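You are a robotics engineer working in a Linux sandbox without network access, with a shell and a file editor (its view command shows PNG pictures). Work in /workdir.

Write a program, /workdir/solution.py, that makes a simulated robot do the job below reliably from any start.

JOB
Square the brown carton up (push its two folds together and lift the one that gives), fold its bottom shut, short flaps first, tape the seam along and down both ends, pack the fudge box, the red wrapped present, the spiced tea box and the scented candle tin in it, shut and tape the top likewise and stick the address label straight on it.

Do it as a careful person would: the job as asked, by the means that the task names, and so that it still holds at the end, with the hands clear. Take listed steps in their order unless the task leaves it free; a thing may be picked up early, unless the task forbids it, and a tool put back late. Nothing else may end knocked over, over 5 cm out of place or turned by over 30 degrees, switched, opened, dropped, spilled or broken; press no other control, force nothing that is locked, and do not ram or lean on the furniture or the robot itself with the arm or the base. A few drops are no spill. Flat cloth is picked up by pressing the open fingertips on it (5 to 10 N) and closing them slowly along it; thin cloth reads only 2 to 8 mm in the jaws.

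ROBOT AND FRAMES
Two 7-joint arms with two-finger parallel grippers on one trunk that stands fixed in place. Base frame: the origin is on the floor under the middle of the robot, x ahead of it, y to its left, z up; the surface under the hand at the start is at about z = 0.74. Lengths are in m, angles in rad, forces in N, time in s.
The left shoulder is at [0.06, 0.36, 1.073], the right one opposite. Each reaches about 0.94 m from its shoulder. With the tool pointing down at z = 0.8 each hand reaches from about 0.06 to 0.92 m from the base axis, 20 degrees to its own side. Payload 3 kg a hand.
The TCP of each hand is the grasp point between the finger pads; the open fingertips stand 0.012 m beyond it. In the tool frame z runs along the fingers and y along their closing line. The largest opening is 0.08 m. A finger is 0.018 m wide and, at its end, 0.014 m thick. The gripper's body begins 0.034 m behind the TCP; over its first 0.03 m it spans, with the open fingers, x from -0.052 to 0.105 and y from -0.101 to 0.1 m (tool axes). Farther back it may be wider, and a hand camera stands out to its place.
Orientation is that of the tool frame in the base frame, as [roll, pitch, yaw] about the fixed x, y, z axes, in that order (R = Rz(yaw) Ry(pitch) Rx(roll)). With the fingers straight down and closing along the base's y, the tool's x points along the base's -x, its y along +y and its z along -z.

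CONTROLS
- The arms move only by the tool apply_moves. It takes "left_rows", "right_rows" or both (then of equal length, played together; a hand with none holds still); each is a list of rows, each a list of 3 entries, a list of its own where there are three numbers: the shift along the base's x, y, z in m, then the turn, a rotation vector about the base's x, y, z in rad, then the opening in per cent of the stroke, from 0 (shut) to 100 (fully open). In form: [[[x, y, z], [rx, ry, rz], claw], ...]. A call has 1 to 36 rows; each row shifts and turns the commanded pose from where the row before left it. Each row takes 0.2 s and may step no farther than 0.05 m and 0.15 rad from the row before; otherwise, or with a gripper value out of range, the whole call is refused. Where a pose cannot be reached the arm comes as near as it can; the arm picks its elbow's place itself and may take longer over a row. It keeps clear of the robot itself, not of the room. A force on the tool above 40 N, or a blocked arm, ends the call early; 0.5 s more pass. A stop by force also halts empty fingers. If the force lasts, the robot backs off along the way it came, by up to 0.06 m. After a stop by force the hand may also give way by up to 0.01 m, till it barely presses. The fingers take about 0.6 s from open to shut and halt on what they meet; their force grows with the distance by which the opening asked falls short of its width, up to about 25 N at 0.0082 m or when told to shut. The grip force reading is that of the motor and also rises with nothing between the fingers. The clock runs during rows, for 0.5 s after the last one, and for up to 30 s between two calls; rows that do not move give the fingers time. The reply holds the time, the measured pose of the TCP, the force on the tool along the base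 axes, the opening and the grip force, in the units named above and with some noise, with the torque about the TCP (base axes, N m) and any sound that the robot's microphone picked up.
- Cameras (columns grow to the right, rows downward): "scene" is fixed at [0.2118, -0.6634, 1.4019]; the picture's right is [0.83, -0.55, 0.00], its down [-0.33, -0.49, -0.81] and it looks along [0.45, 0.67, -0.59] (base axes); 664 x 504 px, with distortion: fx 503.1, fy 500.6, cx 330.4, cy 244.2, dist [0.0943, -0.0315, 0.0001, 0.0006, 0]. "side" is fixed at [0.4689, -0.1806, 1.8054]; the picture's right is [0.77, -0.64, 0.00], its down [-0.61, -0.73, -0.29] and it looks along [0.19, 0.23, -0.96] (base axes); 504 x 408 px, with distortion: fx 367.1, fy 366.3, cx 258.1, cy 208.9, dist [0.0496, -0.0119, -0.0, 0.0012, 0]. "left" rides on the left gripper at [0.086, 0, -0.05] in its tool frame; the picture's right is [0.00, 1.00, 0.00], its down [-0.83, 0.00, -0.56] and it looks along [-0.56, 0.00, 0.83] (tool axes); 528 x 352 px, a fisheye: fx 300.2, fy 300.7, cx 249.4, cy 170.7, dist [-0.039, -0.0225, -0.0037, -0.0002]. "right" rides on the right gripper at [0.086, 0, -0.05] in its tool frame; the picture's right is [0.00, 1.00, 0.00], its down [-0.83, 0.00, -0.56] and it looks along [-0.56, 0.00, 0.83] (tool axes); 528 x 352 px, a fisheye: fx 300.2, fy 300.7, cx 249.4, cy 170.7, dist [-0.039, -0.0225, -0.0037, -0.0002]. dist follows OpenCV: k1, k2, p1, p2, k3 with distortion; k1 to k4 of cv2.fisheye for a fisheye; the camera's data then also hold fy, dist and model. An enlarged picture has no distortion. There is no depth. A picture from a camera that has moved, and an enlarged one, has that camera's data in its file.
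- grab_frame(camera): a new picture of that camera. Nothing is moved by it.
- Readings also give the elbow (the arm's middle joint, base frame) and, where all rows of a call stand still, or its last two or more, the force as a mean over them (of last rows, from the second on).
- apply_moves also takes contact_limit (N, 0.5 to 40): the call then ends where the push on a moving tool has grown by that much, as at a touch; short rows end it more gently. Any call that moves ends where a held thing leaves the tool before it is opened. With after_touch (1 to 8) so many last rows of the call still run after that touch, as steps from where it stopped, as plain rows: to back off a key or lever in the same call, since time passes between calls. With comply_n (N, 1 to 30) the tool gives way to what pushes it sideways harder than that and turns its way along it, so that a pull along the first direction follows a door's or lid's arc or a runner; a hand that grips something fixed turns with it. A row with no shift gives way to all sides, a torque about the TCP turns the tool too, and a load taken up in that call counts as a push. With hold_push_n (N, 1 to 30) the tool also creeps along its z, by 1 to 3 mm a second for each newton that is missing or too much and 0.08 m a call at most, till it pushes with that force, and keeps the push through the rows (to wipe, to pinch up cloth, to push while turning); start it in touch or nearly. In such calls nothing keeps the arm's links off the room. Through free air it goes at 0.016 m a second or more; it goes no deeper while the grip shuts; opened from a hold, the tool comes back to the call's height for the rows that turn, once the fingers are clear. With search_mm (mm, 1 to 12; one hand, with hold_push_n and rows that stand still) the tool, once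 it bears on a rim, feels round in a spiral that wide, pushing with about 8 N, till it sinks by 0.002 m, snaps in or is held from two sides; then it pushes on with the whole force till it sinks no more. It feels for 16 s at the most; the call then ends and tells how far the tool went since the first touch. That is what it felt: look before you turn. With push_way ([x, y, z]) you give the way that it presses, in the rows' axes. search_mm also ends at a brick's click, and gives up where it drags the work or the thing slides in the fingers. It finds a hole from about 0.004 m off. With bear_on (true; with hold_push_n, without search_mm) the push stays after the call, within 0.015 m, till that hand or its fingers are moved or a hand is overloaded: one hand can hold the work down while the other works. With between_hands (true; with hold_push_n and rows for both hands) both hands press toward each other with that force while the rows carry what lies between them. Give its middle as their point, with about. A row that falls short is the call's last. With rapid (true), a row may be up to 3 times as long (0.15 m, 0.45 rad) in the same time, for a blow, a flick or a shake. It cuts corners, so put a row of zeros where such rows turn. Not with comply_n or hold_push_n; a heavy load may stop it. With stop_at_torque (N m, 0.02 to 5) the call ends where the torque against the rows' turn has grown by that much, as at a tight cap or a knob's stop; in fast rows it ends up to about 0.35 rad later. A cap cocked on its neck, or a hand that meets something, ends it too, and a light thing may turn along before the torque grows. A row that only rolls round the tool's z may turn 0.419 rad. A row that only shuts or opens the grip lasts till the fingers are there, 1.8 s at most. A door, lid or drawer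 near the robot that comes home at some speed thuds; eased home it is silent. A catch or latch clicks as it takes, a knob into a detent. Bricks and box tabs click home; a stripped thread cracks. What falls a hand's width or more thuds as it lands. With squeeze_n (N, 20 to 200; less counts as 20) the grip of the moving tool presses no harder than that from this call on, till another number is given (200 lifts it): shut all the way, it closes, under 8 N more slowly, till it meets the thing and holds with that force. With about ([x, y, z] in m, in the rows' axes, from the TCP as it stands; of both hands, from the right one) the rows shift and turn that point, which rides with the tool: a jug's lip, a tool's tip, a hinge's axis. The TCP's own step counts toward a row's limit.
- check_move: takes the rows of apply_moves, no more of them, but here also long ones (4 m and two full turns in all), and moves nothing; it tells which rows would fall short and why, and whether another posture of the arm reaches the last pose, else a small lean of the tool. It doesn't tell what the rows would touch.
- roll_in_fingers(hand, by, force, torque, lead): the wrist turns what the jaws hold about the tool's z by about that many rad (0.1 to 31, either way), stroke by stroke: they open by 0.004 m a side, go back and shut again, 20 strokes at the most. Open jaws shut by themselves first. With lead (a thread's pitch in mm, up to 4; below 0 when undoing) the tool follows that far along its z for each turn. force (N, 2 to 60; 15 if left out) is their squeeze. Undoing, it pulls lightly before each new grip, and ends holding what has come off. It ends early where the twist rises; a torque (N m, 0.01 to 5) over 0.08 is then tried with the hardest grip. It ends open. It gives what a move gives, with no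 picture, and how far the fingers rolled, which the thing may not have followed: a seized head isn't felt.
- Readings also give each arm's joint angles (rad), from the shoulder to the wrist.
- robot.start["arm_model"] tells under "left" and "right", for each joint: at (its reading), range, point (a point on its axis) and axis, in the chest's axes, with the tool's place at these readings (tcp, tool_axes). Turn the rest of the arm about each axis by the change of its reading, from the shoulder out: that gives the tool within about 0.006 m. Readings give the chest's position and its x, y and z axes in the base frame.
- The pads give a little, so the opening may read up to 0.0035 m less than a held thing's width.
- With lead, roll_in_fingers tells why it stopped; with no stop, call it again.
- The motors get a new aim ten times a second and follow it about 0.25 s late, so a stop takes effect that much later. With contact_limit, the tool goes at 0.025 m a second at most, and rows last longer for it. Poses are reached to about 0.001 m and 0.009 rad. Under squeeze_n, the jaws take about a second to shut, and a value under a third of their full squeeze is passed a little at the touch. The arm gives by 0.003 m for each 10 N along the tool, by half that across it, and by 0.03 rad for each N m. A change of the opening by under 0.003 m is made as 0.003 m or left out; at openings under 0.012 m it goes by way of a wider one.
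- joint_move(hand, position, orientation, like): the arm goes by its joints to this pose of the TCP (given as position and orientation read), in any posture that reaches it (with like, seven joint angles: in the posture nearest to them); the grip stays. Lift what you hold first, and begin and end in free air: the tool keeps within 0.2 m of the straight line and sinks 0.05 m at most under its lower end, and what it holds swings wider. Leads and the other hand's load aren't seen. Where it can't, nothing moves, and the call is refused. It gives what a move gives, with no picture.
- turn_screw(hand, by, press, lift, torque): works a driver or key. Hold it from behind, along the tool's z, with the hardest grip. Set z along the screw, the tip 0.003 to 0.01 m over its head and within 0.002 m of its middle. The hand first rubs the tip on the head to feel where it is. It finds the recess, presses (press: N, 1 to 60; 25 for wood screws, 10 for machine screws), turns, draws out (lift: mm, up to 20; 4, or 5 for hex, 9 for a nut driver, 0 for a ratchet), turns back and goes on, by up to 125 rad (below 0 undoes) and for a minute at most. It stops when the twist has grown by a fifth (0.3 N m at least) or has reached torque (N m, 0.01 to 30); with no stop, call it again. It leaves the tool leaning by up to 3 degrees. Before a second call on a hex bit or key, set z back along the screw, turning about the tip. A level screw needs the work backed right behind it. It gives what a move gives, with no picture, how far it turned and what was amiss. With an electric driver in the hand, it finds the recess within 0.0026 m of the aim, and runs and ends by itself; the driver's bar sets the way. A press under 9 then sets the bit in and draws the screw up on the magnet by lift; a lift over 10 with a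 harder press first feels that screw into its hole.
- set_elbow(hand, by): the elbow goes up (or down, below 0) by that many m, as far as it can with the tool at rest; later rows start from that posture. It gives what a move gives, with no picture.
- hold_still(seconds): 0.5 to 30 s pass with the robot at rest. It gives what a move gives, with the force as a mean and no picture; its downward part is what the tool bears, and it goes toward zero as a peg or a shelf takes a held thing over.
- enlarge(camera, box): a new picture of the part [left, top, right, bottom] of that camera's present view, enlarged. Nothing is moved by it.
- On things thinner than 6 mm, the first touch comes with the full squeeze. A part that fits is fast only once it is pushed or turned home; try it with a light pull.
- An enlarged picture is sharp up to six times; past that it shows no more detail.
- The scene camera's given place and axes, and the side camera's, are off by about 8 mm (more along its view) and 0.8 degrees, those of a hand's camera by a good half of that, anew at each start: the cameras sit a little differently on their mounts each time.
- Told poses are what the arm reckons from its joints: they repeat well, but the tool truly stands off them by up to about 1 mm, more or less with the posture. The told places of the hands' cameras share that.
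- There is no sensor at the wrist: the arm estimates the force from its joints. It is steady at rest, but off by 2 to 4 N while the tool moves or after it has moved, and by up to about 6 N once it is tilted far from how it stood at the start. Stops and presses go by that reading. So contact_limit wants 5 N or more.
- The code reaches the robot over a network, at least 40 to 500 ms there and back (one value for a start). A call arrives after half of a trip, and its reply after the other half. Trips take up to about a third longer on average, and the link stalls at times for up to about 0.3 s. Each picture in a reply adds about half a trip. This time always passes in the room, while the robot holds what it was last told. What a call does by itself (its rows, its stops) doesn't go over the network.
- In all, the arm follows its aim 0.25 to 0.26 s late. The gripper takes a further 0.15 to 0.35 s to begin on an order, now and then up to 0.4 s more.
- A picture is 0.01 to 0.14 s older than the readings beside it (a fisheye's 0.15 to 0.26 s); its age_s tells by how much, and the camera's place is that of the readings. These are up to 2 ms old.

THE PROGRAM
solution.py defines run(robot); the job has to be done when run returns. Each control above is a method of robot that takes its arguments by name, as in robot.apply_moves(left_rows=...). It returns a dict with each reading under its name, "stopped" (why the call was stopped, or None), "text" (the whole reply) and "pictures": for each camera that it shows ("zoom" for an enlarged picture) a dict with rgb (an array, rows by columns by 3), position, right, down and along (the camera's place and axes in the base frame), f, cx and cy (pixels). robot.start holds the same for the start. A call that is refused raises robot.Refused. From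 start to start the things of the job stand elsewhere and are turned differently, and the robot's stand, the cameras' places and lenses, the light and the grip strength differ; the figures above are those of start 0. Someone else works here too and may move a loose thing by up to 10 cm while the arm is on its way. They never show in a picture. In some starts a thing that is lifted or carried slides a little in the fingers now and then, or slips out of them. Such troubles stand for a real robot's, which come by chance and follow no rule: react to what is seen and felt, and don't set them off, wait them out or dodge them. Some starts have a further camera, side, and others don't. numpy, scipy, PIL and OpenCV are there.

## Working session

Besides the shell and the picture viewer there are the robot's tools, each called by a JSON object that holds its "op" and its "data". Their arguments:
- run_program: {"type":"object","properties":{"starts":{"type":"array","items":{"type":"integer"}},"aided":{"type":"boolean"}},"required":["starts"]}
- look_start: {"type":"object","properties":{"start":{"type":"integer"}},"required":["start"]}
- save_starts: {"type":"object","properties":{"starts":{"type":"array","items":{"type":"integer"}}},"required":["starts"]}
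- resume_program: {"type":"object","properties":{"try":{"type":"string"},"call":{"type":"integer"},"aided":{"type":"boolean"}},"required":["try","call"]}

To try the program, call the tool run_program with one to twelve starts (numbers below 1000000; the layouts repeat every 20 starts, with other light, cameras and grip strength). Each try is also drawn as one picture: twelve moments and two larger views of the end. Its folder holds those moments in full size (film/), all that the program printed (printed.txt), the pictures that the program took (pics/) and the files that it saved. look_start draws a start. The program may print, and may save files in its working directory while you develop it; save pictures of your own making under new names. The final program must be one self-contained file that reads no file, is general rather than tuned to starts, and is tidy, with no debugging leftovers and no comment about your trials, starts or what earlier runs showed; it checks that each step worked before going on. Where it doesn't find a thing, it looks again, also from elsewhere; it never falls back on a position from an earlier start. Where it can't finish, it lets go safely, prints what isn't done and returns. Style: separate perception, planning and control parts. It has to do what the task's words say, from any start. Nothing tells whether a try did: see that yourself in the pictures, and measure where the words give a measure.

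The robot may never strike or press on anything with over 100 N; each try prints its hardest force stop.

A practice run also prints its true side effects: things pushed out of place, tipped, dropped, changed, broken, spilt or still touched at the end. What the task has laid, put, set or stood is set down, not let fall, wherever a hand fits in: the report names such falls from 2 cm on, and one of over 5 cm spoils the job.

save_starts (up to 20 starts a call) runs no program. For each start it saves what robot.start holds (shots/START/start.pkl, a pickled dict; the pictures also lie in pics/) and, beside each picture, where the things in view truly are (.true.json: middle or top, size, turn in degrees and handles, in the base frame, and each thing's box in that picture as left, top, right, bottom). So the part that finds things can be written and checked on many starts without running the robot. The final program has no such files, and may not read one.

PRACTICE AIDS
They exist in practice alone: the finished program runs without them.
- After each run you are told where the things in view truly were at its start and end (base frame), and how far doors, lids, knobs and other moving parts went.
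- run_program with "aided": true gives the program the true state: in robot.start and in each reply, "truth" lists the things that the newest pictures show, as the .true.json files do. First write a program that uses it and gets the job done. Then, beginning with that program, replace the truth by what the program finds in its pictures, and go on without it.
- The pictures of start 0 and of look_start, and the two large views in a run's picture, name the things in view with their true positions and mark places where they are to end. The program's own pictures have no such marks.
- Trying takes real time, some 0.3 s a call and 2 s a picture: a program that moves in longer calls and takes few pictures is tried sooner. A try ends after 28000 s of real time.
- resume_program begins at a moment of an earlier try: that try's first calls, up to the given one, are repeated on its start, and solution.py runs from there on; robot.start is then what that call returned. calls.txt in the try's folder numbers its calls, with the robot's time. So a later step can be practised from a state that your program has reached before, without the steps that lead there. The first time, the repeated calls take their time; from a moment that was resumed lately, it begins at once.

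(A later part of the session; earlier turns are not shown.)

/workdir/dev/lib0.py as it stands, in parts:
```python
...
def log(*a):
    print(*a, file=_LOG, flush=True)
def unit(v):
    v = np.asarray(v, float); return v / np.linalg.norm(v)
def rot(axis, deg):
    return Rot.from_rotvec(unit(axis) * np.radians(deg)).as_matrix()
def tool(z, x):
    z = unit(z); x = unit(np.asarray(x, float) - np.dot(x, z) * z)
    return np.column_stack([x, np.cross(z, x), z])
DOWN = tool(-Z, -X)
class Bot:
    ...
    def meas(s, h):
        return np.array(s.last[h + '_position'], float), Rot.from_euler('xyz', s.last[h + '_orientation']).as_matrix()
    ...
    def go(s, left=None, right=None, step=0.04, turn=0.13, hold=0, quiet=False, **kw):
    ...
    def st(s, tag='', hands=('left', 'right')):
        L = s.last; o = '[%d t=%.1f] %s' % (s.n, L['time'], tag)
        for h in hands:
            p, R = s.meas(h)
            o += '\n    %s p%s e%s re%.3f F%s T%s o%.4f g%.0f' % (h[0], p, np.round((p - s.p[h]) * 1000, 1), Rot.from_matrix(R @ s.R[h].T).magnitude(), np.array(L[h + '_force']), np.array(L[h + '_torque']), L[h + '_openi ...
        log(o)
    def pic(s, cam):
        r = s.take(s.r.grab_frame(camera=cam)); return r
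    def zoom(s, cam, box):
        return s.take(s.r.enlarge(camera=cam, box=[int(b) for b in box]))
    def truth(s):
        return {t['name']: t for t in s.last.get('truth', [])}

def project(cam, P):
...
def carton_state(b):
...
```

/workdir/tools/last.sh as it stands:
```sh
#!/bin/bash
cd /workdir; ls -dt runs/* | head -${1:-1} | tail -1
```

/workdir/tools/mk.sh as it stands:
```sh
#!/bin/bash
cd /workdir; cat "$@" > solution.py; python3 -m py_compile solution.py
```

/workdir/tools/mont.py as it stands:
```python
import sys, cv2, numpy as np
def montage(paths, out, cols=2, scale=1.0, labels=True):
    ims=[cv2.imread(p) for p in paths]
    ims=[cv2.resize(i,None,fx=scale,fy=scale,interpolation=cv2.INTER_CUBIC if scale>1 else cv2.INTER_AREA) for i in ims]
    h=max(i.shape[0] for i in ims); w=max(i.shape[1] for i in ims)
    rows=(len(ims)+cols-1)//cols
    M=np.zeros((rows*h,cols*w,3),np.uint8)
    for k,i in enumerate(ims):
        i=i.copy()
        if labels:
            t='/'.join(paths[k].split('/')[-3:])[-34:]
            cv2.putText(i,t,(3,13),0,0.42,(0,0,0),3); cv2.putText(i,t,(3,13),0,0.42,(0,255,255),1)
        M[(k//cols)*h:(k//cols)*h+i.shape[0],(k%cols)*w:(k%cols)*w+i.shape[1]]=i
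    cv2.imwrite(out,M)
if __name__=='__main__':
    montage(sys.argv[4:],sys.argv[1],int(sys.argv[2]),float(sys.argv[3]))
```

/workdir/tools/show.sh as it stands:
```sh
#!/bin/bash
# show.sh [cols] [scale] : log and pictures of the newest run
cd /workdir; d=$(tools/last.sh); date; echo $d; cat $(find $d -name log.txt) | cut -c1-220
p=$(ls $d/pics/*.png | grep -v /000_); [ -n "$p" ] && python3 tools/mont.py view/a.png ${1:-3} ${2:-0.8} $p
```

{"op": "run_program", "data": {"starts": [9], "aided": true}}

```text
start 9: the program ran to its end; ended at 39 s after 22 calls; force stops 1, the hardest at 43 N; side effects: none; picture: runs/005_start9/film.png
truly, at the start (base frame, m): brown carton middle [0.624, -0.055, 0.742], turned -90.0 degrees; fudge box middle [0.627, 0.199, 0.761], turned -2.0 degrees; brown carton inside top [0.579, -0.055, 0.818], turned -90.0 degrees; red wrapped present middle [0.529, 0.293, 0.763], turned 0.0 degrees; spiced tea box middle [0.629, 0.291, 0.765], turned 3.0 degrees; scented candle tin middle [0.529, 0.199, 0.764], turned -90.0 degrees; address label middle [0.753, 0.21, 0.815], turned -90.0 degrees; brown carton back wall middle [0.624, -0.205, 0.751], turned to 178.0 degrees (shut 90.0, open 0.0); brown carton back top flap middle [0.713, -0.205, 0.751], turned to 0.0 degrees (shut 90.0, open 0.0); brown carton right wall middle [0.624, -0.24, 0.744], turned to 2.0 degrees (shut 90.0, open 0.0); brown carton right top flap middle [0.709, -0.24, 0.744], turned to -0.0 degrees (shut 90.0, open 0.0); plywood mat middle [0.579, 0.245, 0.743], turned -90.0 degrees; brown carton back bottom flap middle [0.535, -0.205, 0.751], turned to 0.0 degrees (shut 90.0, open 0.0); brown carton right bottom flap middle [0.539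, -0.24, 0.744], turned to -0.0 degrees (shut 90.0, open 0.0); brown carton front top flap middle [0.713, -0.055, 0.742], turned to 0.0 degrees (shut 90.0, open 0.0); brown carton left wall middle [0.624, -0.02, 0.748], turned to 2.0 degrees (shut 90.0, open 0.0)
truly, at the end (base frame, m): brown carton middle [0.627, -0.033, 0.742], turned -90.0 degrees; fudge box middle [0.627, 0.199, 0.761], turned -2.0 degrees; brown carton inside top [0.582, -0.033, 0.819], turned -90.0 degrees; red wrapped present middle [0.529, 0.293, 0.763], turned 0.0 degrees; spiced tea box middle [0.629, 0.291, 0.765], turned 3.0 degrees; scented candle tin middle [0.529, 0.199, 0.764], turned -90.0 degrees; address label middle [0.753, 0.21, 0.815], turned -90.0 degrees; brown carton left wall middle [0.627, 0.002, 0.748], turned to 2.0 degrees (shut 90.0, open 0.0); brown carton left top flap middle [0.712, 0.001, 0.748], turned to 0.2 degrees (shut 90.0, open 0.0); brown carton left bottom flap middle [0.542, 0.002, 0.748], turned to 0.2 degrees (shut 90.0, open 0.0); plywood mat middle [0.579, 0.245, 0.743], turned -90.0 degrees; brown carton front top flap middle [0.716, -0.034, 0.742], turned to -0.0 degrees (shut 90.0, open 0.0); brown carton front bottom flap middle [0.538, -0.033, 0.742], turned to -0.0 degrees (shut 90.0, open 0.0); brown carton right wall middle [0.626, -0.219, 0.744], turned to 2.0 degrees (shut 90.0, open 0.0); brown carton back wall middle [0.626, -0.183, 0.751], turned to 178.0 degrees (shut 90.0, open 0.0); label feeder middle [0.779, 0.21, 0.777], turned -90.0 degrees
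truly, parts that move: brown carton back wall turns from 90 (shut) to 0 (open) degrees: 178 at the start, 178 to 178 on the way, 178 at the end; brown carton back top flap turns from 90 (shut) to 0 (open) degrees: 0 at the start, 0 to 0 on the way, 0 at the end; brown carton right wall turns from 90 (shut) to 0 (open) degrees: 2 at the start, 2 to 2 on the way, 2 at the end; brown carton right top flap turns from 90 (shut) to 0 (open) degrees: -0 at the start, -0 to -0 on the way, -0 at the end; brown carton back bottom flap turns from 90 (shut) to 0 (open) degrees: 0 at the start, 0 to 0.4 on the way, 0.4 at the end; brown carton right bottom flap turns from 90 (shut) to 0 (open) degrees: -0 at the start, -0 to -0 on the way, -0 at the end; brown carton front top flap turns from 90 (shut) to 0 (open) degrees: 0 at the start, 0 to 0 on the way, -0 at the end; brown carton left wall turns from 90 (shut) to 0 (open) degrees: 2 at the start, 2 to 2.1 on the way, 2 at the end
```

```bash
cd /workdir; tools/show.sh
```

```text
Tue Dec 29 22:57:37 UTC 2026
runs/005_start9
  STOP 3 stopped in row 11 (right hand): the force on the tool changed by as much as was asked; the commanded pose now lies on the row's line, as far along as the tool got
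[3 t=8.6] touch
    l p[0.6245 0.0705 0.753 ] e[ 0.5  4.5 -0.5] re0.004 F[-0.3  0.4 -0.5] T[ 0.06 -0.06 -0.06] o0.0480 g0
    r p[ 0.6235 -0.3177  0.7533] e[0. 0. 0.] re0.000 F[-1.5 -0.6  1.1] T[-0.13 -0.19  0.  ] o0.0480 g0
    C[0.625, -0.049, 0.742] yaw-90.0 tilt0 bW=178 bb=0 lW=2 lb=0 lt=0 rW=2 rb=-0 rt=-0
[6 t=11.4] th 6
    r p[ 0.6233 -0.3168  0.7636] e[-0.7 -0.9 -0.6] re0.002 F[-2.3 -3.1 -0.4] T[ 0.15 -0.28 -0.04] o0.0480 g0
    C[0.625, -0.048, 0.745] yaw-90.0 tilt1 bW=178 bb=0 lW=2 lb=0 lt=0 rW=2 rb=-0 rt=-0
[7 t=12.8] th 10
    r p[ 0.6241 -0.3159  0.7748] e[ 0.1 -1.5  0.3] re0.002 F[-0.8 -3.6 -0.4] T[ 0.07 -0.02 -0.08] o0.0480 g0
    C[0.625, -0.048, 0.748] yaw-90.0 tilt3 bW=178 fb=0 lW=2 lb=0 lt=0 rW=2 rb=-0 rt=-0
[8 t=14.2] th 15
    r p[ 0.6242 -0.3137  0.7875] e[ 0.2 -2.1  0.2] re0.002 F[-2.5 -6.6 -1.1] T[ 0.01 -0.22 -0.01] o0.0480 g0
    C[0.625, -0.047, 0.752] yaw-90.0 tilt5 bW=178 fb=0 lW=2 lb=0 lt=0 rW=2 rb=-0 rt=-0
[9 t=15.7] th 20
    r p[ 0.6242 -0.3108  0.8   ] e[ 0.2 -3.1  0.2] re0.003 F[ -2.2 -10.5  -0.6] T[ 0.21 -0.25 -0.11] o0.0480 g0
    C[0.625, -0.045, 0.755] yaw-90.0 tilt7 bW=178 fb=0 lW=2 lb=0 lt=0 rW=2 rb=-0 rt=-0
[10 t=17.4] th 30
    r p[ 0.6242 -0.3038  0.8246] e[ 0.2 -7.2  1.1] re0.006 F[ -0.8 -18.1   2. ] T[ 0.05 -0.05  0.2 ] o0.0480 g0
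    C[0.626, -0.041, 0.763] yaw-90.0 tilt11 bW=178 fb=0 lW=2 lb=0 lt=0 rW=2 rb=-0 rt=-0
[11 t=19.0] th 40
    r p[ 0.6251 -0.2933  0.8478] e[  1.1 -11.7   2.9] re0.009 F[ -1.7 -28.    7.7] T[-0.22  0.1   0.2 ] o0.0480 g0
    C[0.627, -0.035, 0.77] yaw-90.0 tilt15 bW=178 fb=0 ft=0 lW=2 lb=0 lt=0 rW=2 rb=-0 rt=-0
  STOP 12 stopped in row 3 (right hand): the force on the tool passed its limit at 43 N (the readings are from after the stop); the commanded pose is now the measured one
[12 t=20.9] th 50
    r p[ 0.6258 -0.281   0.8681] e[0. 0. 0.] re0.000 F[-2.7 -1.1  1.2] T[ 0.13 -0.18 -0.03] o0.0480 g0
    C[0.627, -0.033, 0.742] yaw-90.0 tilt0 bW=178 fb=-0 ft=-0 lW=2 lb=0 lt=0 rW=2 rb=-0 rt=-0
[14 t=23.5] th 60
    l p[0.6271 0.0872 0.7525] e[ 3.1 21.2 -1. ] re0.021 F[ 2.2 -0.1 -0.1] T[ 0.01  0.22 -0.07] o0.0480 g0
    r p[ 0.6247 -0.243   0.8786] e[ 0.7 -0.3  0.2] re0.002 F[-1.1 -3.3  2.7] T[ 0.38 -0.24  0.05] o0.0480 g0
    C[0.627, -0.033, 0.742] yaw-90.0 tilt0 bW=178 fb=-0 ft=-0 lW=2 lb=0 lt=0 rW=2 rb=-0 rt=-0
[15 t=25.1] th 70
    l p[0.6275 0.0937 0.7521] e[ 3.5 21.4 -1.4] re0.019 F[ 0.9 -1.1 -1.7] T[ 0.13  0.05 -0.08] o0.0480 g0
    r p[ 0.6243 -0.2195  0.8895] e[ 0.3 -0.5  0. ] re0.002 F[-0.6 -1.7  1.6] T[ 0.33 -0.1  -0.05] o0.0480 g0
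    C[0.627, -0.033, 0.742] yaw-90.0 tilt0 bW=178 fb=-0 ft=-0 lW=2 lb=0 lt=0 rW=2 rb=-0
[16 t=26.7] th 80
    l p[0.6274 0.1022 0.7523] e[ 3.4 21.3 -1.2] re0.019 F[ 0.8 -1.   0.2] T[0.1  0.09 0.01] o0.0480 g0
    r p[ 0.6237 -0.1944  0.8965] e[-0.3 -0.7  0.3] re0.002 F[-1.1  0.7  1.7] T[-0.07 -0.23  0.01] o0.0480 g0
    C[0.627, -0.033, 0.742] yaw-90.0 tilt0 bW=178 bb=0 fb=-0 ft=-0 lW=2 lb=0 lt=0 rW=2
[17 t=28.3] th 90
    l p[0.6276 0.1104 0.7523] e[ 3.6 21.4 -1.2] re0.019 F[ 1.  -2.4 -1.5] T[0.21 0.1  0.05] o0.0480 g0
    r p[ 0.6239 -0.1677  0.8988] e[-0.1  0.   0.3] re0.002 F[-0.6 -2.   0.2] T[ 0.34 -0.01  0.09] o0.0480 g0
    C[0.627, -0.033, 0.742] yaw-90.0 tilt0 bW=178 bb=0 fb=-0 ft=-0 lW=2 lb=0 lt=0 rW=2
[20 t=33.8] release
    l p[0.6275 0.1104 0.7521] e[ 3.5 21.4 -1.4] re0.021 F[ 1.1 -2.4 -1.2] T[0.19 0.11 0.05] o0.0480 g0
    r p[ 0.6243 -0.2883  0.8986] e[ 0.3 -0.6  0.1] re0.002 F[-1.6  1.   0.2] T[-0.13 -0.05  0.07] o0.0480 g0
    C[0.627, -0.033, 0.742] yaw-90.0 tilt0 bW=178 fb=-0 ft=-0 lW=2 lb=0 lt=0 rW=2
    C[0.627, -0.033, 0.742] yaw-90.0 tilt0 bW=178 fb=-0 ft=-0 lW=2 lb=0 lt=0 rW=2
```

View /workdir/view/a.png

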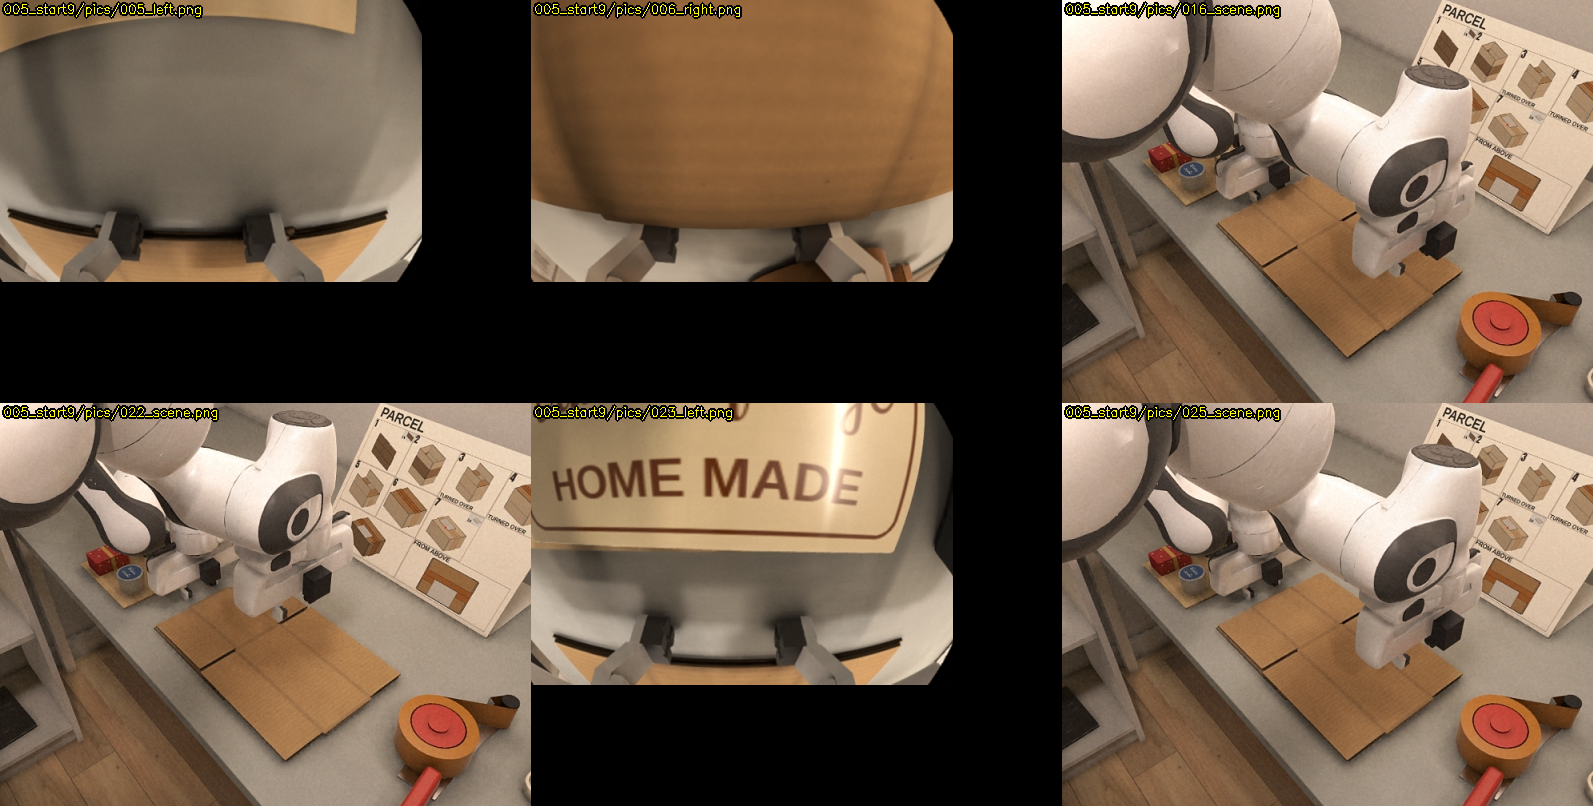

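```bash
cd /workdir; sed -i "s/o.append('%s=%.0f'/o.append('%s=%.1f'/" dev/lib0.py; cat > dev/e3.py <<'EOF'
def run(robot):
    b = Bot(robot)
    # look at the left hand with the right camera
    Rr = tool([0,1,-0.67], [0,-0.67,-1])
    Rr = tool(rot(X,34)@Y*1.0, Z)
    x=0.624; z0=0.7535
    for lean_l, lean_r, lift in ((0,0,0),(25,0,0),(25,25,0),(25,25,0.005)):
        Rl = rot(X,-lean_l)@tool(-Z, -Y); Rr = rot(X,lean_r)@tool(-Z, Y)
        T=b.truth().get('brown carton'); yc=T['centre'][1]
        def tcp(R, side, y, z):
            # the lowest fingertip corner stands at height z, the inner one at y
            cs=np.array([R@[sx*0.009,0,0.012] for sx in (-1,1)])
            return np.array([x, y-(cs[:,1].min() if side>0 else cs[:,1].max()), z-cs[:,2].min()])
        pl=tcp(Rl,1,yc+0.11+0.003,0.7412); pr=tcp(Rr,-1,yc-0.26-0.003,0.7412)
        b.go(left=(pl+[0,0,0.1],Rl,60), right=(pr+[0,0,0.1],Rr,60))
        b.go(left=(pl,), right=(pr,), step=0.025)
        b.st('=== %s %s %s'%(lean_l,lean_r,lift)); carton_state(b)
        for k in range(1,9):
            d=0.002+0.0015*k
            r=b.go(left=(pl-[0,d,0],), right=(pr+[0,d,lift*(k>2)],), step=0.002)
            T=b.truth(); w=[T[n]['now'] for n in T if n.endswith('wall')]
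            log(k, 'Fl',b.last['left_force'],'Fr',b.last['right_force'],'yl %.4f yr %.4f'%(b.last['left_position'][1],b.last['right_position'][1]),w,T['brown carton']['centre'],T['brown carton']['tilt'])
            if r['stopped'] or abs(b.last['right_force'][1])>30: break
        b.pic('scene')
        b.go(left=(pl+[0,0.004,0],), right=(pr-[0,0.004,0],), step=0.005)
        b.go(left=(pl+[0,0.004,0.1],), right=(pr+[0,-0.004,0.1],))
EOF
tools/mk.sh dev/lib0.py dev/e3.py
```

```text
(no output)
```

{"op": "run_program", "data": {"starts": [9], "aided": true}}

```text
start 9: the program ran to its end; ended at 73 s after 49 calls; force stops 1, the hardest at 40 N; side effects: none; picture: runs/006_start9/film.png
truly, at the start (base frame, m): brown carton middle [0.624, -0.055, 0.742], turned -90.0 degrees; fudge box middle [0.627, 0.199, 0.761], turned -2.0 degrees; brown carton inside top [0.579, -0.055, 0.818], turned -90.0 degrees; red wrapped present middle [0.529, 0.293, 0.763], turned 0.0 degrees; spiced tea box middle [0.629, 0.291, 0.765], turned 3.0 degrees; scented candle tin middle [0.529, 0.199, 0.764], turned -90.0 degrees; address label middle [0.753, 0.21, 0.815], turned -90.0 degrees; brown carton back wall middle [0.624, -0.205, 0.751], turned to 178.0 degrees (shut 90.0, open 0.0); brown carton back top flap middle [0.713, -0.205, 0.751], turned to 0.0 degrees (shut 90.0, open 0.0); brown carton right wall middle [0.624, -0.24, 0.744], turned to 2.0 degrees (shut 90.0, open 0.0); brown carton right top flap middle [0.709, -0.24, 0.744], turned to -0.0 degrees (shut 90.0, open 0.0); plywood mat middle [0.579, 0.245, 0.743], turned -90.0 degrees; brown carton back bottom flap middle [0.535, -0.205, 0.751], turned to 0.0 degrees (shut 90.0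, open 0.0); brown carton right bottom flap middle [0.539, -0.24, 0.744], turned to -0.0 degrees (shut 90.0, open 0.0); brown carton front top flap middle [0.713, -0.055, 0.742], turned to 0.0 degrees (shut 90.0, open 0.0); brown carton left wall middle [0.624, -0.02, 0.748], turned to 2.0 degrees (shut 90.0, open 0.0)
truly, at the end (base frame, m): brown carton middle [0.624, -0.048, 0.742], turned -90.0 degrees; fudge box middle [0.627, 0.199, 0.761], turned -2.0 degrees; brown carton inside top [0.579, -0.048, 0.818], turned -90.0 degrees; red wrapped present middle [0.529, 0.293, 0.763], turned 0.0 degrees; spiced tea box middle [0.629, 0.291, 0.765], turned 3.0 degrees; scented candle tin middle [0.529, 0.199, 0.764], turned -90.0 degrees; address label middle [0.753, 0.21, 0.815], turned -90.0 degrees; brown carton left wall middle [0.624, -0.013, 0.748], turned to 2.0 degrees (shut 90.0, open 0.0); red tape gun middle [0.654, -0.443, 0.769], turned 7.0 degrees; brown carton right wall middle [0.625, -0.233, 0.744], turned to 2.0 degrees (shut 90.0, open 0.0); brown carton left top flap middle [0.709, -0.012, 0.748], turned to 0.0 degrees (shut 90.0, open 0.0); brown carton left bottom flap middle [0.539, -0.014, 0.748], turned to 0.0 degrees (shut 90.0, open 0.0); brown carton right bottom flap middle [0.54, -0.234, 0.744], turned to -0.0 degrees (shut 90.0, open 0.0); brown carton back wall middle [0.625, -0.198, 0.751], turned to 178.0 degrees (shut 90.0, open 0.0); brown carton back bottom flap middle [0.536, -0.199, 0.751], turned to 0.0 degrees (shut 90.0, open 0.0); brown carton front top flap middle [0.713, -0.047, 0.742], turned to 0.0 degrees (shut 90.0, open 0.0)
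truly, parts that move: brown carton back wall turns from 90 (shut) to 0 (open) degrees: 178 at the start, 178 to 178 on the way, 178 at the end; brown carton back top flap turns from 90 (shut) to 0 (open) degrees: 0 at the start, 0 to 0 on the way, 0 at the end; brown carton right wall turns from 90 (shut) to 0 (open) degrees: 2 at the start, 2 to 2 on the way, 2 at the end; brown carton right top flap turns from 90 (shut) to 0 (open) degrees: -0 at the start, -0 to -0 on the way, -0 at the end; brown carton back bottom flap turns from 90 (shut) to 0 (open) degrees: 0 at the start, 0 to 0 on the way, 0 at the end; brown carton right bottom flap turns from 90 (shut) to 0 (open) degrees: -0 at the start, -0 to -0 on the way, -0 at the end; brown carton front top flap turns from 90 (shut) to 0 (open) degrees: 0 at the start, 0 to 0 on the way, 0 at the end; brown carton left wall turns from 90 (shut) to 0 (open) degrees: 2 at the start, 2 to 2 on the way, 2 at the end
```

```bash
cd /workdir; tools/show.sh 4 0.7
```

```text
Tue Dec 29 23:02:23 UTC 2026
runs/006_start9
[2 t=5.9] === 0 0 0
    l p[0.6241 0.0679 0.7537] e[0.1 0.9 0.5] re0.002 F[-1.2  0.9  0.3] T[-0.23 -0.05 -0.03] o0.0480 g0
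    r p[ 0.6236 -0.327   0.7539] e[-0.4  0.   0.7] re0.002 F[-3.   0.6  2.9] T[ 0.04 -0.21 -0.05] o0.0480 g0
    C[0.624, -0.055, 0.742] yaw-90.0 tilt0 bW=178.0 ft=0.0 lW=2.0 lb=0.0 lt=0.0 rW=2.0 rb=-0.0 rt=-0.0
1 Fl [-0.5, 1.5, 1.7] Fr [-2.4, -0.9, 2.3] yl 0.0642 yr -0.3240 [2.0, 2.0, 178.0] [0.624, -0.055, 0.742] 0
2 Fl [-0.8, 3.6, 2.1] Fr [-2.5, -3.6, 2.3] yl 0.0641 yr -0.3240 [2.0, 2.0, 178.0] [0.624, -0.055, 0.742] 0
3 Fl [0.1, 7.5, 2.2] Fr [-2.9, -7.1, 2.7] yl 0.0638 yr -0.3241 [2.0, 2.0, 178.0] [0.624, -0.056, 0.742] 0
4 Fl [0.2, 10.5, 3.2] Fr [-2.3, -10.5, 2.9] yl 0.0637 yr -0.3242 [2.0, 2.0, 178.0] [0.624, -0.056, 0.742] 0
5 Fl [0.5, 12.4, 3.5] Fr [-2.5, -13.1, 3.3] yl 0.0638 yr -0.3241 [2.0, 2.0, 178.0] [0.624, -0.056, 0.742] 0
6 Fl [0.3, 15.0, 4.2] Fr [-1.8, -15.9, 2.8] yl 0.0636 yr -0.3240 [2.0, 2.0, 178.0] [0.625, -0.055, 0.742] 0
7 Fl [-0.4, 17.8, 4.9] Fr [-2.5, -19.4, 3.0] yl 0.0636 yr -0.3239 [2.0, 2.0, 178.0] [0.625, -0.055, 0.742] 0
8 Fl [-1.5, 20.6, 5.2] Fr [-2.2, -22.5, 2.3] yl 0.0635 yr -0.3239 [2.0, 2.0, 178.0] [0.625, -0.055, 0.742] 0
[15 t=24.7] === 25 0 0
    l p[0.6235 0.0719 0.7561] e[-0.5  0.7  0.2] re0.003 F[ 1.8 -1.2 -0.9] T[ 0.12  0.14 -0.09] o0.0480 g0
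    r p[ 0.6232 -0.3274  0.7533] e[-0.8 -0.4  0.1] re0.002 F[-0.5 -1.   3. ] T[ 0.16 -0.08  0.07] o0.0480 g0
    C[0.624, -0.055, 0.742] yaw-90.0 tilt0 bW=178.0 bb=0.0 bt=0.0 ft=0.0 lW=2.0 lb=0.0 lt=0.0 rb=-0.0
1 Fl [1.1, -0.3, -2.0] Fr [-1.1, 0.3, 2.8] yl 0.0678 yr -0.3236 [2.0, 178.0] [0.624, -0.055, 0.742] 0
2 Fl [1.4, -1.1, -1.5] Fr [0.2, 0.9, 0.4] yl 0.0664 yr -0.3223 [2.0, 178.0] [0.624, -0.053, 0.742] 0
3 Fl [1.4, -0.1, -1.9] Fr [-0.1, -0.5, 0.8] yl 0.0654 yr -0.3211 [2.0, 178.0] [0.624, -0.052, 0.742] 0
4 Fl [1.3, 0.9, -0.7] Fr [0.1, -2.6, 1.1] yl 0.0649 yr -0.3207 [2.0, 178.0] [0.624, -0.052, 0.742] 0
5 Fl [1.4, 3.8, 1.0] Fr [0.3, -5.9, 1.0] yl 0.0647 yr -0.3204 [2.0, 178.0] [0.624, -0.052, 0.742] 0
6 Fl [1.3, 5.9, 2.4] Fr [0.1, -8.3, 0.6] yl 0.0635 yr -0.3201 [2.0, 178.0] [0.624, -0.051, 0.742] 0
7 Fl [2.3, 7.7, 3.5] Fr [-0.6, -10.3, 1.2] yl 0.0632 yr -0.3193 [2.0, 178.0] [0.624, -0.051, 0.742] 0
8 Fl [1.3, 10.2, 4.7] Fr [0.3, -12.2, 0.2] yl 0.0625 yr -0.3191 [2.0, 178.0] [0.624, -0.051, 0.742] 0
[28 t=43.2] === 25 25 0
    l p[0.6235 0.0777 0.7561] e[-0.5  0.5  0.2] re0.004 F[1.  1.2 0.3] T[ 0.05  0.06 -0.03] o0.0480 g0
    r p[ 0.6294 -0.3286  0.7692] e[ 5.4 -3.4 13.3] re0.060 F[-1.1  0.2 28.8] T[-1.82 -0.52  0.  ] o0.0480 g0
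    C[0.624, -0.049, 0.742] yaw-90.0 tilt0 bW=178.0 bt=0.0 fb=0.0 ft=0.0 lW=2.0 lb=0.0 lt=0.0 rb=-0.0
1 Fl [1.8, -0.1, 0.1] Fr [-3.0, -5.5, 29.0] yl 0.0744 yr -0.3280 [2.0, 178.0] [0.624, -0.049, 0.742] 0
2 Fl [2.0, 0.7, -0.4] Fr [-4.7, -6.6, 29.2] yl 0.0725 yr -0.3271 [2.0, 178.0] [0.624, -0.049, 0.742] 0
3 Fl [2.0, 1.2, -0.1] Fr [-6.2, -6.8, 29.6] yl 0.0702 yr -0.3257 [2.0, 178.0] [0.624, -0.049, 0.742] 0
4 Fl [1.8, 1.6, 0.6] Fr [-5.6, -7.5, 29.6] yl 0.0690 yr -0.3241 [2.0, 178.0] [0.624, -0.05, 0.742] 0
  STOP 33 stopped in row 1 (right hand): the force on the tool passed its limit at 40 N (the readings are from after the stop); the commanded pose is now the measured one
5 Fl [1.1, -0.4, 0.2] Fr [-2.2, -0.2, 5.5] yl 0.0684 yr -0.3217 [2.0, 178.0] [0.624, -0.051, 0.742] 0
[38 t=57.8] === 25 25 0.005
    l p[0.6239 0.0755 0.7569] e[-0.1  0.3  1. ] re0.004 F[0.3 0.6 1.3] T[-0.01 -0.04 -0.28] o0.0480 g0
    r p[ 0.6236 -0.3272  0.7558] e[-0.4  0.  -0.1] re0.016 F[-3.8  0.5  1.5] T[-0.07 -0.2  -0.14] o0.0480 g0
    C[0.624, -0.051, 0.742] yaw-90.0 tilt0 bW=178.0 bb=0.0 bt=0.0 ft=0.0 lW=2.0 lb=0.0 lt=0.0 rb=-0.0
1 Fl [0.4, 0.6, 1.7] Fr [-2.9, -2.0, 0.3] yl 0.0728 yr -0.3241 [2.0, 178.0] [0.624, -0.051, 0.742] 0
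2 Fl [-0.3, -0.4, 1.2] Fr [-2.5, -2.2, 0.1] yl 0.0712 yr -0.3224 [2.0, 178.0] [0.624, -0.049, 0.742] 0
3 Fl [0.1, -0.1, 1.1] Fr [-2.4, -1.7, 1.2] yl 0.0693 yr -0.3206 [2.0, 178.0] [0.624, -0.048, 0.742] 0
4 Fl [-0.8, 1.4, 2.6] Fr [-1.2, -3.7, 1.7] yl 0.0688 yr -0.3202 [2.0, 178.0] [0.624, -0.048, 0.742] 0
5 Fl [-0.9, 3.5, 3.1] Fr [-1.1, -3.9, 2.4] yl 0.0676 yr -0.3187 [2.0, 178.0] [0.624, -0.048, 0.742] 0
6 Fl [-1.0, 4.6, 3.5] Fr [-1.7, -5.4, 3.7] yl 0.0674 yr -0.3183 [2.0, 178.0] [0.624, -0.048, 0.742] 0
7 Fl [-0.6, 5.6, 3.7] Fr [-1.8, -5.7, 3.7] yl 0.0666 yr -0.3174 [2.0, 178.0] [0.624, -0.048, 0.742] 0
8 Fl [-1.4, 7.5, 4.5] Fr [-2.1, -8.5, 5.2] yl 0.0654 yr -0.3169 [2.0, 178.0] [0.624, -0.048, 0.742] 0
```

View /workdir/view/a.png

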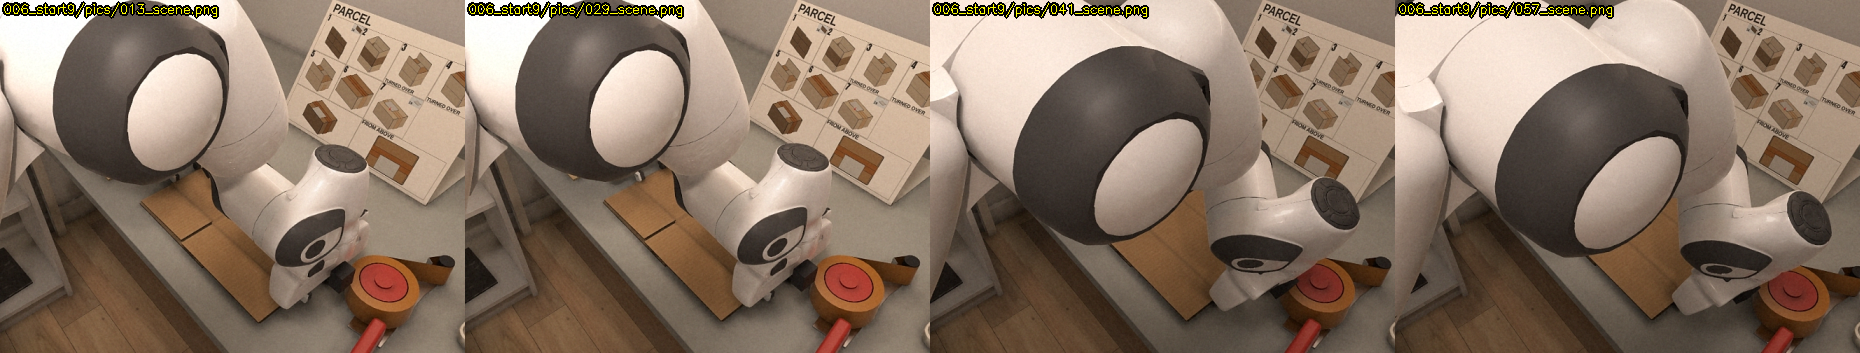

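```bash
cd /workdir; cat >> dev/lib0.py <<'EOF'

CAM_AT = np.array([0.086, 0, -0.05])
def cam_of(b, h):
    p, R = b.meas(h)
    return dict(position=p + R @ CAM_AT, right=R @ Y, down=R @ unit([-0.8264, 0, -0.5632]), along=R @ unit([-0.5632, 0, 0.8264]), **{k: b.r.start['pictures'][h][k] for k in ('f', 'fy', 'cx', 'cy', 'dist', 'model')})
def zoom_at(b, name, P, half):
    cam = cam_of(b, name) if name in ('left', 'right') else b.r.start['pictures'][name]
    H, W = b.r.start['pictures'][name]['rgb'].shape[:2]
    c = project(cam, P)[0]; h = min(H / 2 - 1, cam['f'] * half / np.linalg.norm(np.asarray(P) - cam['position']))
    w = h * W / H
    c = np.clip(c, [w, h], [W - w, H - h])
    return b.zoom(name, [c[0] - w, c[1] - h, c[0] + w, c[1] + h])
EOF
cat > dev/e4.py <<'EOF'
def run(robot):
    b = Bot(robot)
    Rr = rot(X,56)@tool(-Z,-Y)
    P=np.array([0.55,0.15,0.95])
    b.go(left=(P,DOWN,40), right=(P+[0,-0.3+0.09,0.043],Rr,100))
    b.st(); zoom_at(b,'right',P+[0,0,0.01],0.035); zoom_at(b,'right',P+[0,0,0.08],0.15)
    b.go(left=(P,tool(-Z,Y),40))
    zoom_at(b,'right',P+[0,0,0.01],0.035); zoom_at(b,'right',P+[0,0,0.08],0.15)
    b.go(left=(P,tool(-Z,Y),0),hold=3)
    b.st(); zoom_at(b,'right',P+[0,0,0.01],0.035)
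    b.go(left=([0.6,0.3,1.0],DOWN,100), right=([0.52,-0.2,0.9],DOWN,100))
    b.go(right=([0.50,-0.30,0.81],rot(Y,-35)@DOWN,100))
    b.st(); zoom_at(b,'right',[0.50,-0.29,0.748],0.025)
EOF
tools/mk.sh dev/lib0.py dev/e4.py
```

```text
(no output)
```

{"op": "run_program", "data": {"starts": [9]}}

```text
start 9: the program ran to its end; ended at 22 s after 11 calls; force stops 0; side effects: none; picture: runs/007_start9/film.png
truly, at the start (base frame, m): brown carton middle [0.624, -0.055, 0.742], turned -90.0 degrees; fudge box middle [0.627, 0.199, 0.761], turned -2.0 degrees; brown carton inside top [0.579, -0.055, 0.818], turned -90.0 degrees; red wrapped present middle [0.529, 0.293, 0.763], turned 0.0 degrees; spiced tea box middle [0.629, 0.291, 0.765], turned 3.0 degrees; scented candle tin middle [0.529, 0.199, 0.764], turned -90.0 degrees; address label middle [0.753, 0.21, 0.815], turned -90.0 degrees; brown carton back wall middle [0.624, -0.205, 0.751], turned to 178.0 degrees (shut 90.0, open 0.0); brown carton back top flap middle [0.713, -0.205, 0.751], turned to 0.0 degrees (shut 90.0, open 0.0); brown carton right wall middle [0.624, -0.24, 0.744], turned to 2.0 degrees (shut 90.0, open 0.0); brown carton right top flap middle [0.709, -0.24, 0.744], turned to -0.0 degrees (shut 90.0, open 0.0); plywood mat middle [0.579, 0.245, 0.743], turned -90.0 degrees; brown carton back bottom flap middle [0.535, -0.205, 0.751], turned to 0.0 degrees (shut 90.0, open 0.0); brown carton right bottom flap middle [0.539, -0.24, 0.744], turned to -0.0 degrees (shut 90.0, open 0.0); brown carton front top flap middle [0.713, -0.055, 0.742], turned to 0.0 degrees (shut 90.0, open 0.0); brown carton left wall middle [0.624, -0.02, 0.748], turned to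 2.0 degrees (shut 90.0, open 0.0)
truly, at the end (base frame, m): brown carton middle [0.624, -0.055, 0.742], turned -90.0 degrees; fudge box middle [0.627, 0.199, 0.761], turned -2.0 degrees; brown carton inside top [0.579, -0.055, 0.818], turned -90.0 degrees; red wrapped present middle [0.529, 0.293, 0.763], turned 0.0 degrees; spiced tea box middle [0.629, 0.291, 0.765], turned 3.0 degrees; scented candle tin middle [0.529, 0.199, 0.764], turned -90.0 degrees; address label middle [0.753, 0.21, 0.815], turned -90.0 degrees; brown carton right bottom flap middle [0.539, -0.24, 0.744], turned to -0.0 degrees (shut 90.0, open 0.0); brown carton back bottom flap middle [0.535, -0.205, 0.751], turned to 0.0 degrees (shut 90.0, open 0.0); brown carton right wall middle [0.624, -0.24, 0.744], turned to 2.0 degrees (shut 90.0, open 0.0); brown carton back wall middle [0.624, -0.205, 0.751], turned to 178.0 degrees (shut 90.0, open 0.0); red tape gun middle [0.649, -0.42, 0.769], turned 10.0 degrees; brown carton right top flap middle [0.709, -0.24, 0.744], turned to -0.0 degrees (shut 90.0, open 0.0); brown carton back top flap middle [0.713, -0.205, 0.751], turned to 0.0 degrees (shut 90.0, open 0.0); brown carton front bottom flap middle [0.535, -0.055, 0.742], turned to 0.0 degrees (shut 90.0, open 0.0); plywood mat middle [0.579, 0.245, 0.743], turned -90.0 degrees
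truly, parts that move: brown carton back wall turns from 90 (shut) to 0 (open) degrees: 178 at the start, 178 to 178 on the way, 178 at the end; brown carton back top flap turns from 90 (shut) to 0 (open) degrees: 0 at the start, 0 to 0 on the way, 0 at the end; brown carton right wall turns from 90 (shut) to 0 (open) degrees: 2 at the start, 2 to 2 on the way, 2 at the end; brown carton right top flap turns from 90 (shut) to 0 (open) degrees: -0 at the start, -0 to -0 on the way, -0 at the end; brown carton back bottom flap turns from 90 (shut) to 0 (open) degrees: 0 at the start, 0 to 0 on the way, 0 at the end; brown carton right bottom flap turns from 90 (shut) to 0 (open) degrees: -0 at the start, -0 to -0 on the way, -0 at the end; brown carton front top flap turns from 90 (shut) to 0 (open) degrees: 0 at the start, 0 to 0 on the way, 0 at the end; brown carton left wall turns from 90 (shut) to 0 (open) degrees: 2 at the start, 2 to 2 on the way, 2 at the end
```

```bash
cd /workdir; tools/show.sh 3 1.1; cat $(tools/last.sh)/pics/*zoom.json
```

```text
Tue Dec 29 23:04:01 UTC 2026
runs/007_start9
[1 t=3.7] 
    l p[0.55   0.1499 0.9494] e[ 0.  -0.1 -0.6] re0.004 F[ 1.4 -0.2 -1. ] T[-0.02 -0.03  0.01] o0.0318 g0
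    r p[ 0.5501 -0.061   0.9924] e[ 0.1 -1.  -0.6] re0.002 F[-4.1 -1.7  1.7] T[ 0.08 -0.14 -0.36] o0.0800 g0
[7 t=12.4] 
    l p[0.5505 0.15   0.9503] e[0.5 0.  0.3] re0.006 F[ 1.5 -0.1 -1.9] T[-0.05  0.1  -0.03] o0.0000 g25
    r p[ 0.55   -0.0608  0.9924] e[ 0.  -0.8 -0.6] re0.004 F[-4.2 -1.6  1.7] T[ 0.07 -0.14 -0.37] o0.0800 g0
[10 t=21.4] 
    l p[0.6009 0.2992 0.9997] e[ 0.9 -0.8 -0.3] re0.006 F[ 4.  -0.8 -1.6] T[ 0.12  0.45 -0.07] o0.0800 g0
    r p[ 0.5016 -0.3012  0.81  ] e[ 1.6 -1.2  0. ] re0.004 F[-0.8 -1.8  1.8] T[0.31 0.21 0.12] o0.0800 g0
{"position": [0.5491, -0.1507, 0.95], "right": [-1.0, 0.0017, 0.0028], "down": [0.0028, -0.0022, 1.0], "along": [0.0017, 1.0, 0.0021], "f": 1496.5, "cx": 265.8, "cy": 216.1, "age_s": 0.187}{"position": [0.5491, -0.1507, 0.95], "right": [-1.0, 0.0018, 0.0028], "down": [0.0028, -0.002, 1.0], "along": [0.0019, 1.0, 0.002], "f": 216.4, "cx": 264.8, "cy": 207.8, "age_s": 0.184}{"position": [0.549, -0.1507, 0.95], "right": [-1.0, 0.0019, 0.0028], "down": [0.0028, -0.002, 1.0], "along": [0.0019, 1.0, 0.002], "f": 1481.1, "cx": 263.1, "cy": 216.6, "age_s": 0.185}{"position": [0.549, -0.1507, 0.95], "right": [-1.0, 0.0019, 0.0028], "down": [0.0028, -0.002, 1.0], "along": [0.0019, 1.0, 0.002], "f": 215.3, "cx": 263.6, "cy": 208.0, "age_s": 0.206}{"position": [0.549, -0.1507, 0.95], "right": [-1.0, 0.0018, 0.0028], "down": [0.0028, -0.0021, 1.0], "along": [0.0019, 1.0, 0.0021], "f": 1481.1, "cx": 263.1, "cy": 216.6, "age_s": 0.185}{"position": [0.4011, -0.3001, 0.8028], "right": [0.0038, 1.0, 0.0002], "down": [0.3566, -0.0015, 0.9343], "along": [0.9343, -0.0035, -0.3566], "f": 699.2, "cx": 179.2, "cy": 379.3, "age_s": 0.212}
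```

View /workdir/view/a.png

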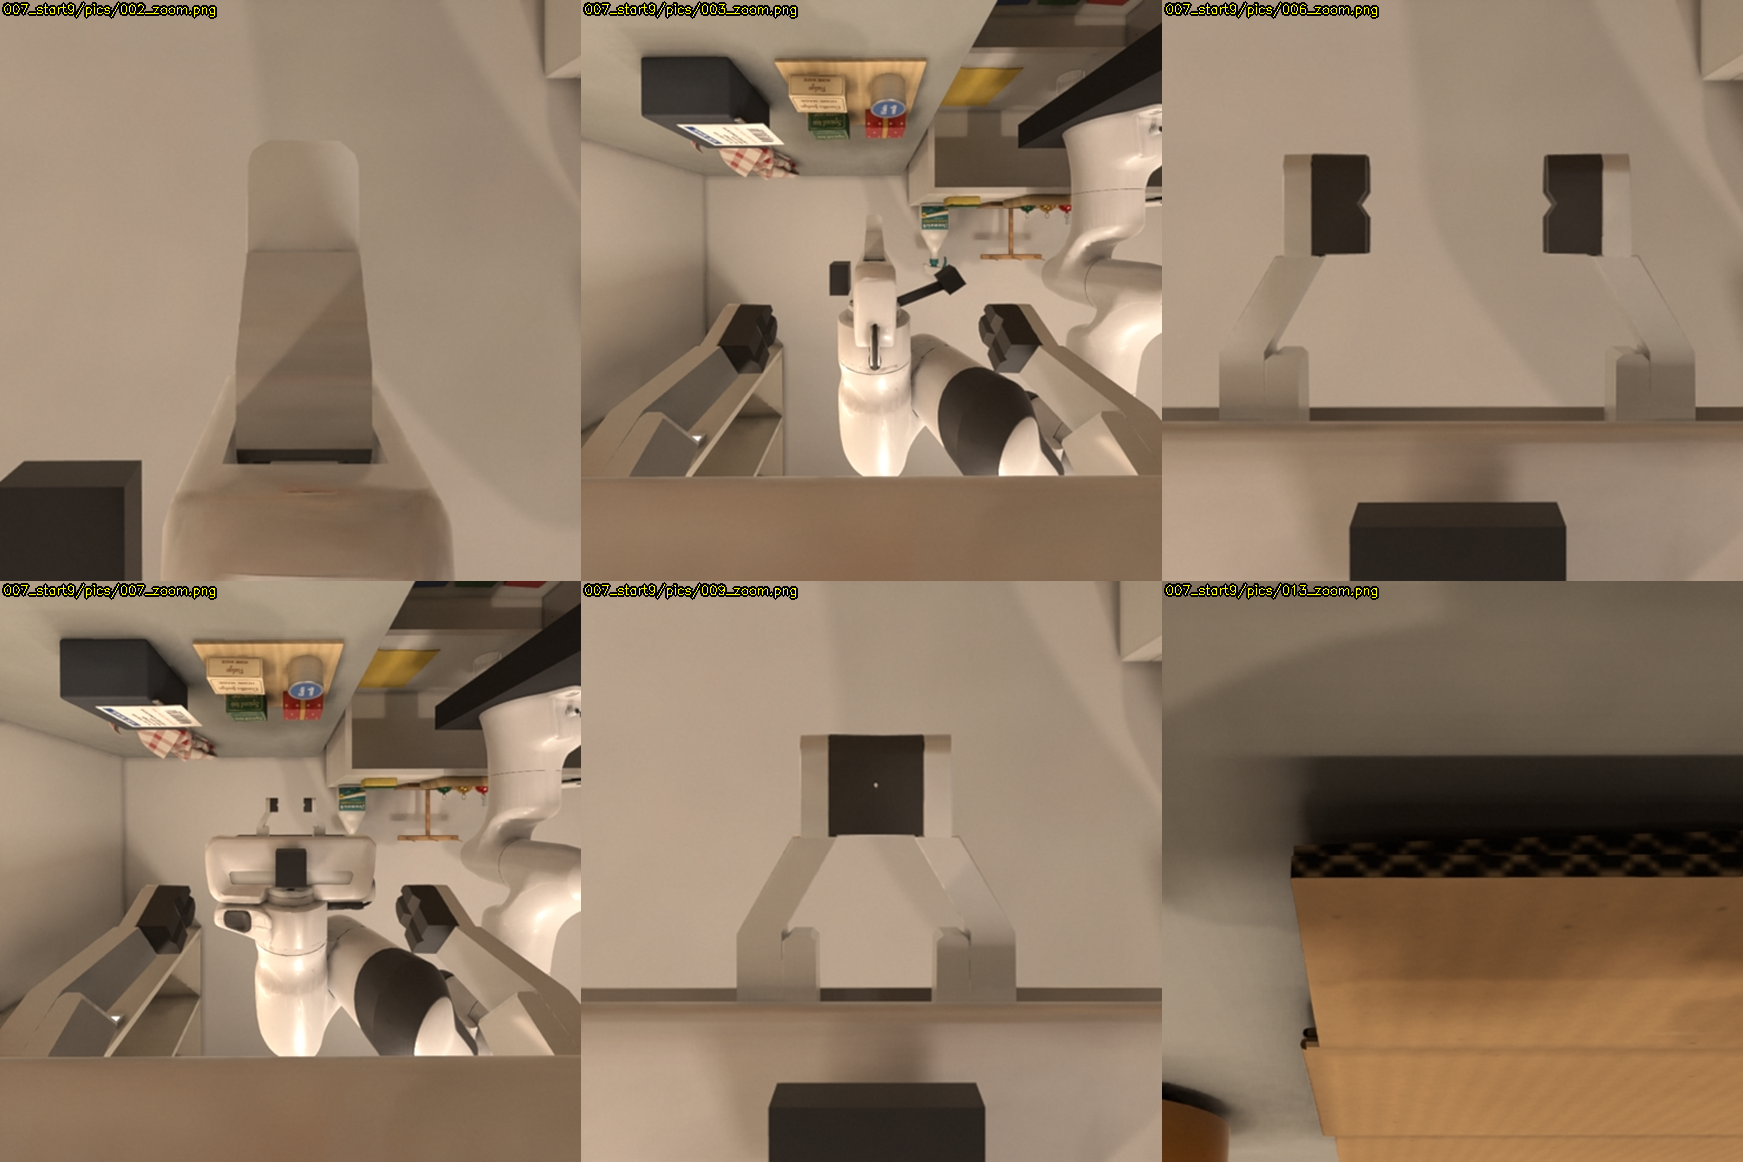

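```bash
cd /workdir; cat > dev/e5.py <<'EOF'
def walls(b):
    T=b.truth(); w=[T[n]['now'] for n in T if n.endswith('wall')]; c=T['brown carton']
    return [min(a,180-a) if 'x'=='x' else a for a in w][:1], c['centre'], c['tilt']
def run(robot):
    b = Bot(robot)
    x=0.624; z0=0.7530
    def line(tag): log(tag,'Fl',b.last['left_force'],'Fr',b.last['right_force'],'l %.4f %.4f r %.4f %.4f'%(*b.last['left_position'][1:],*b.last['right_position'][1:]),*walls(b))
    R=tool(-Z,Y)
    b.go(left=([x,0.1,0.85],tool(-Z,-Y),60), right=([x,-0.329,0.85],R,60))
    b.go(right=([x,-0.329,z0],)); b.go(right=([x,-0.29,z0],),step=0.01)
    for name,Rl,Rr,lifter in (('V1',tool(-Z,-Y),R,'left'),('V2',tool(-Z,-Y),rot(X,-10)@R,'right')):
        yc=b.truth()['brown carton']['centre'][1]
        pl=np.array([x,yc+0.11+0.009,z0]); pr=np.array([x,yc-0.26-0.009,z0+(0.001 if name=='V2' else 0)])
        b.go(left=(pl+[0,0.004,0.03],Rl,60), right=(pr+[0,-0.004,0.03],Rr,60))
        b.go(left=(pl+[0,0.004,0],), right=(pr+[0,-0.004,0],))
        pl=pl-[0,0.012,0]; pr=pr+[0,0.012,0]
        b.go(left=(pl,), right=(pr,), step=0.004); line(name)
        for h in (0.005,0.01,0.02,0.03,0.04,0.05):
            dy=0.37-np.sqrt(0.37**2-h*h)+h*0.06
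            if lifter=='left': r=b.go(left=(pl+[0,-dy,h],), right=(pr,), step=0.005)
            else: r=b.go(left=(pl,), right=(pr+[0,dy,h],), step=0.005)
            line(h)
            if r['stopped']: break
        b.pic('side')
        b.go(left=(pl+[0,0.008,0],), right=(pr-[0,0.008,0],), step=0.01)
        b.go(left=(pl+[0,0.02,0],), right=(pr-[0,0.02,0],), step=0.01); line('free')
EOF
tools/mk.sh dev/lib0.py dev/e5.py; python3 - <<'EOF'
import cv2
im=cv2.imread('runs/007_start9/pics/013_zoom.png')
cv2.imwrite('view/b.png',cv2.resize(im[220:520,90:250],None,fx=3,fy=3,interpolation=cv2.INTER_CUBIC))
EOF
```

```text
(no output)
```

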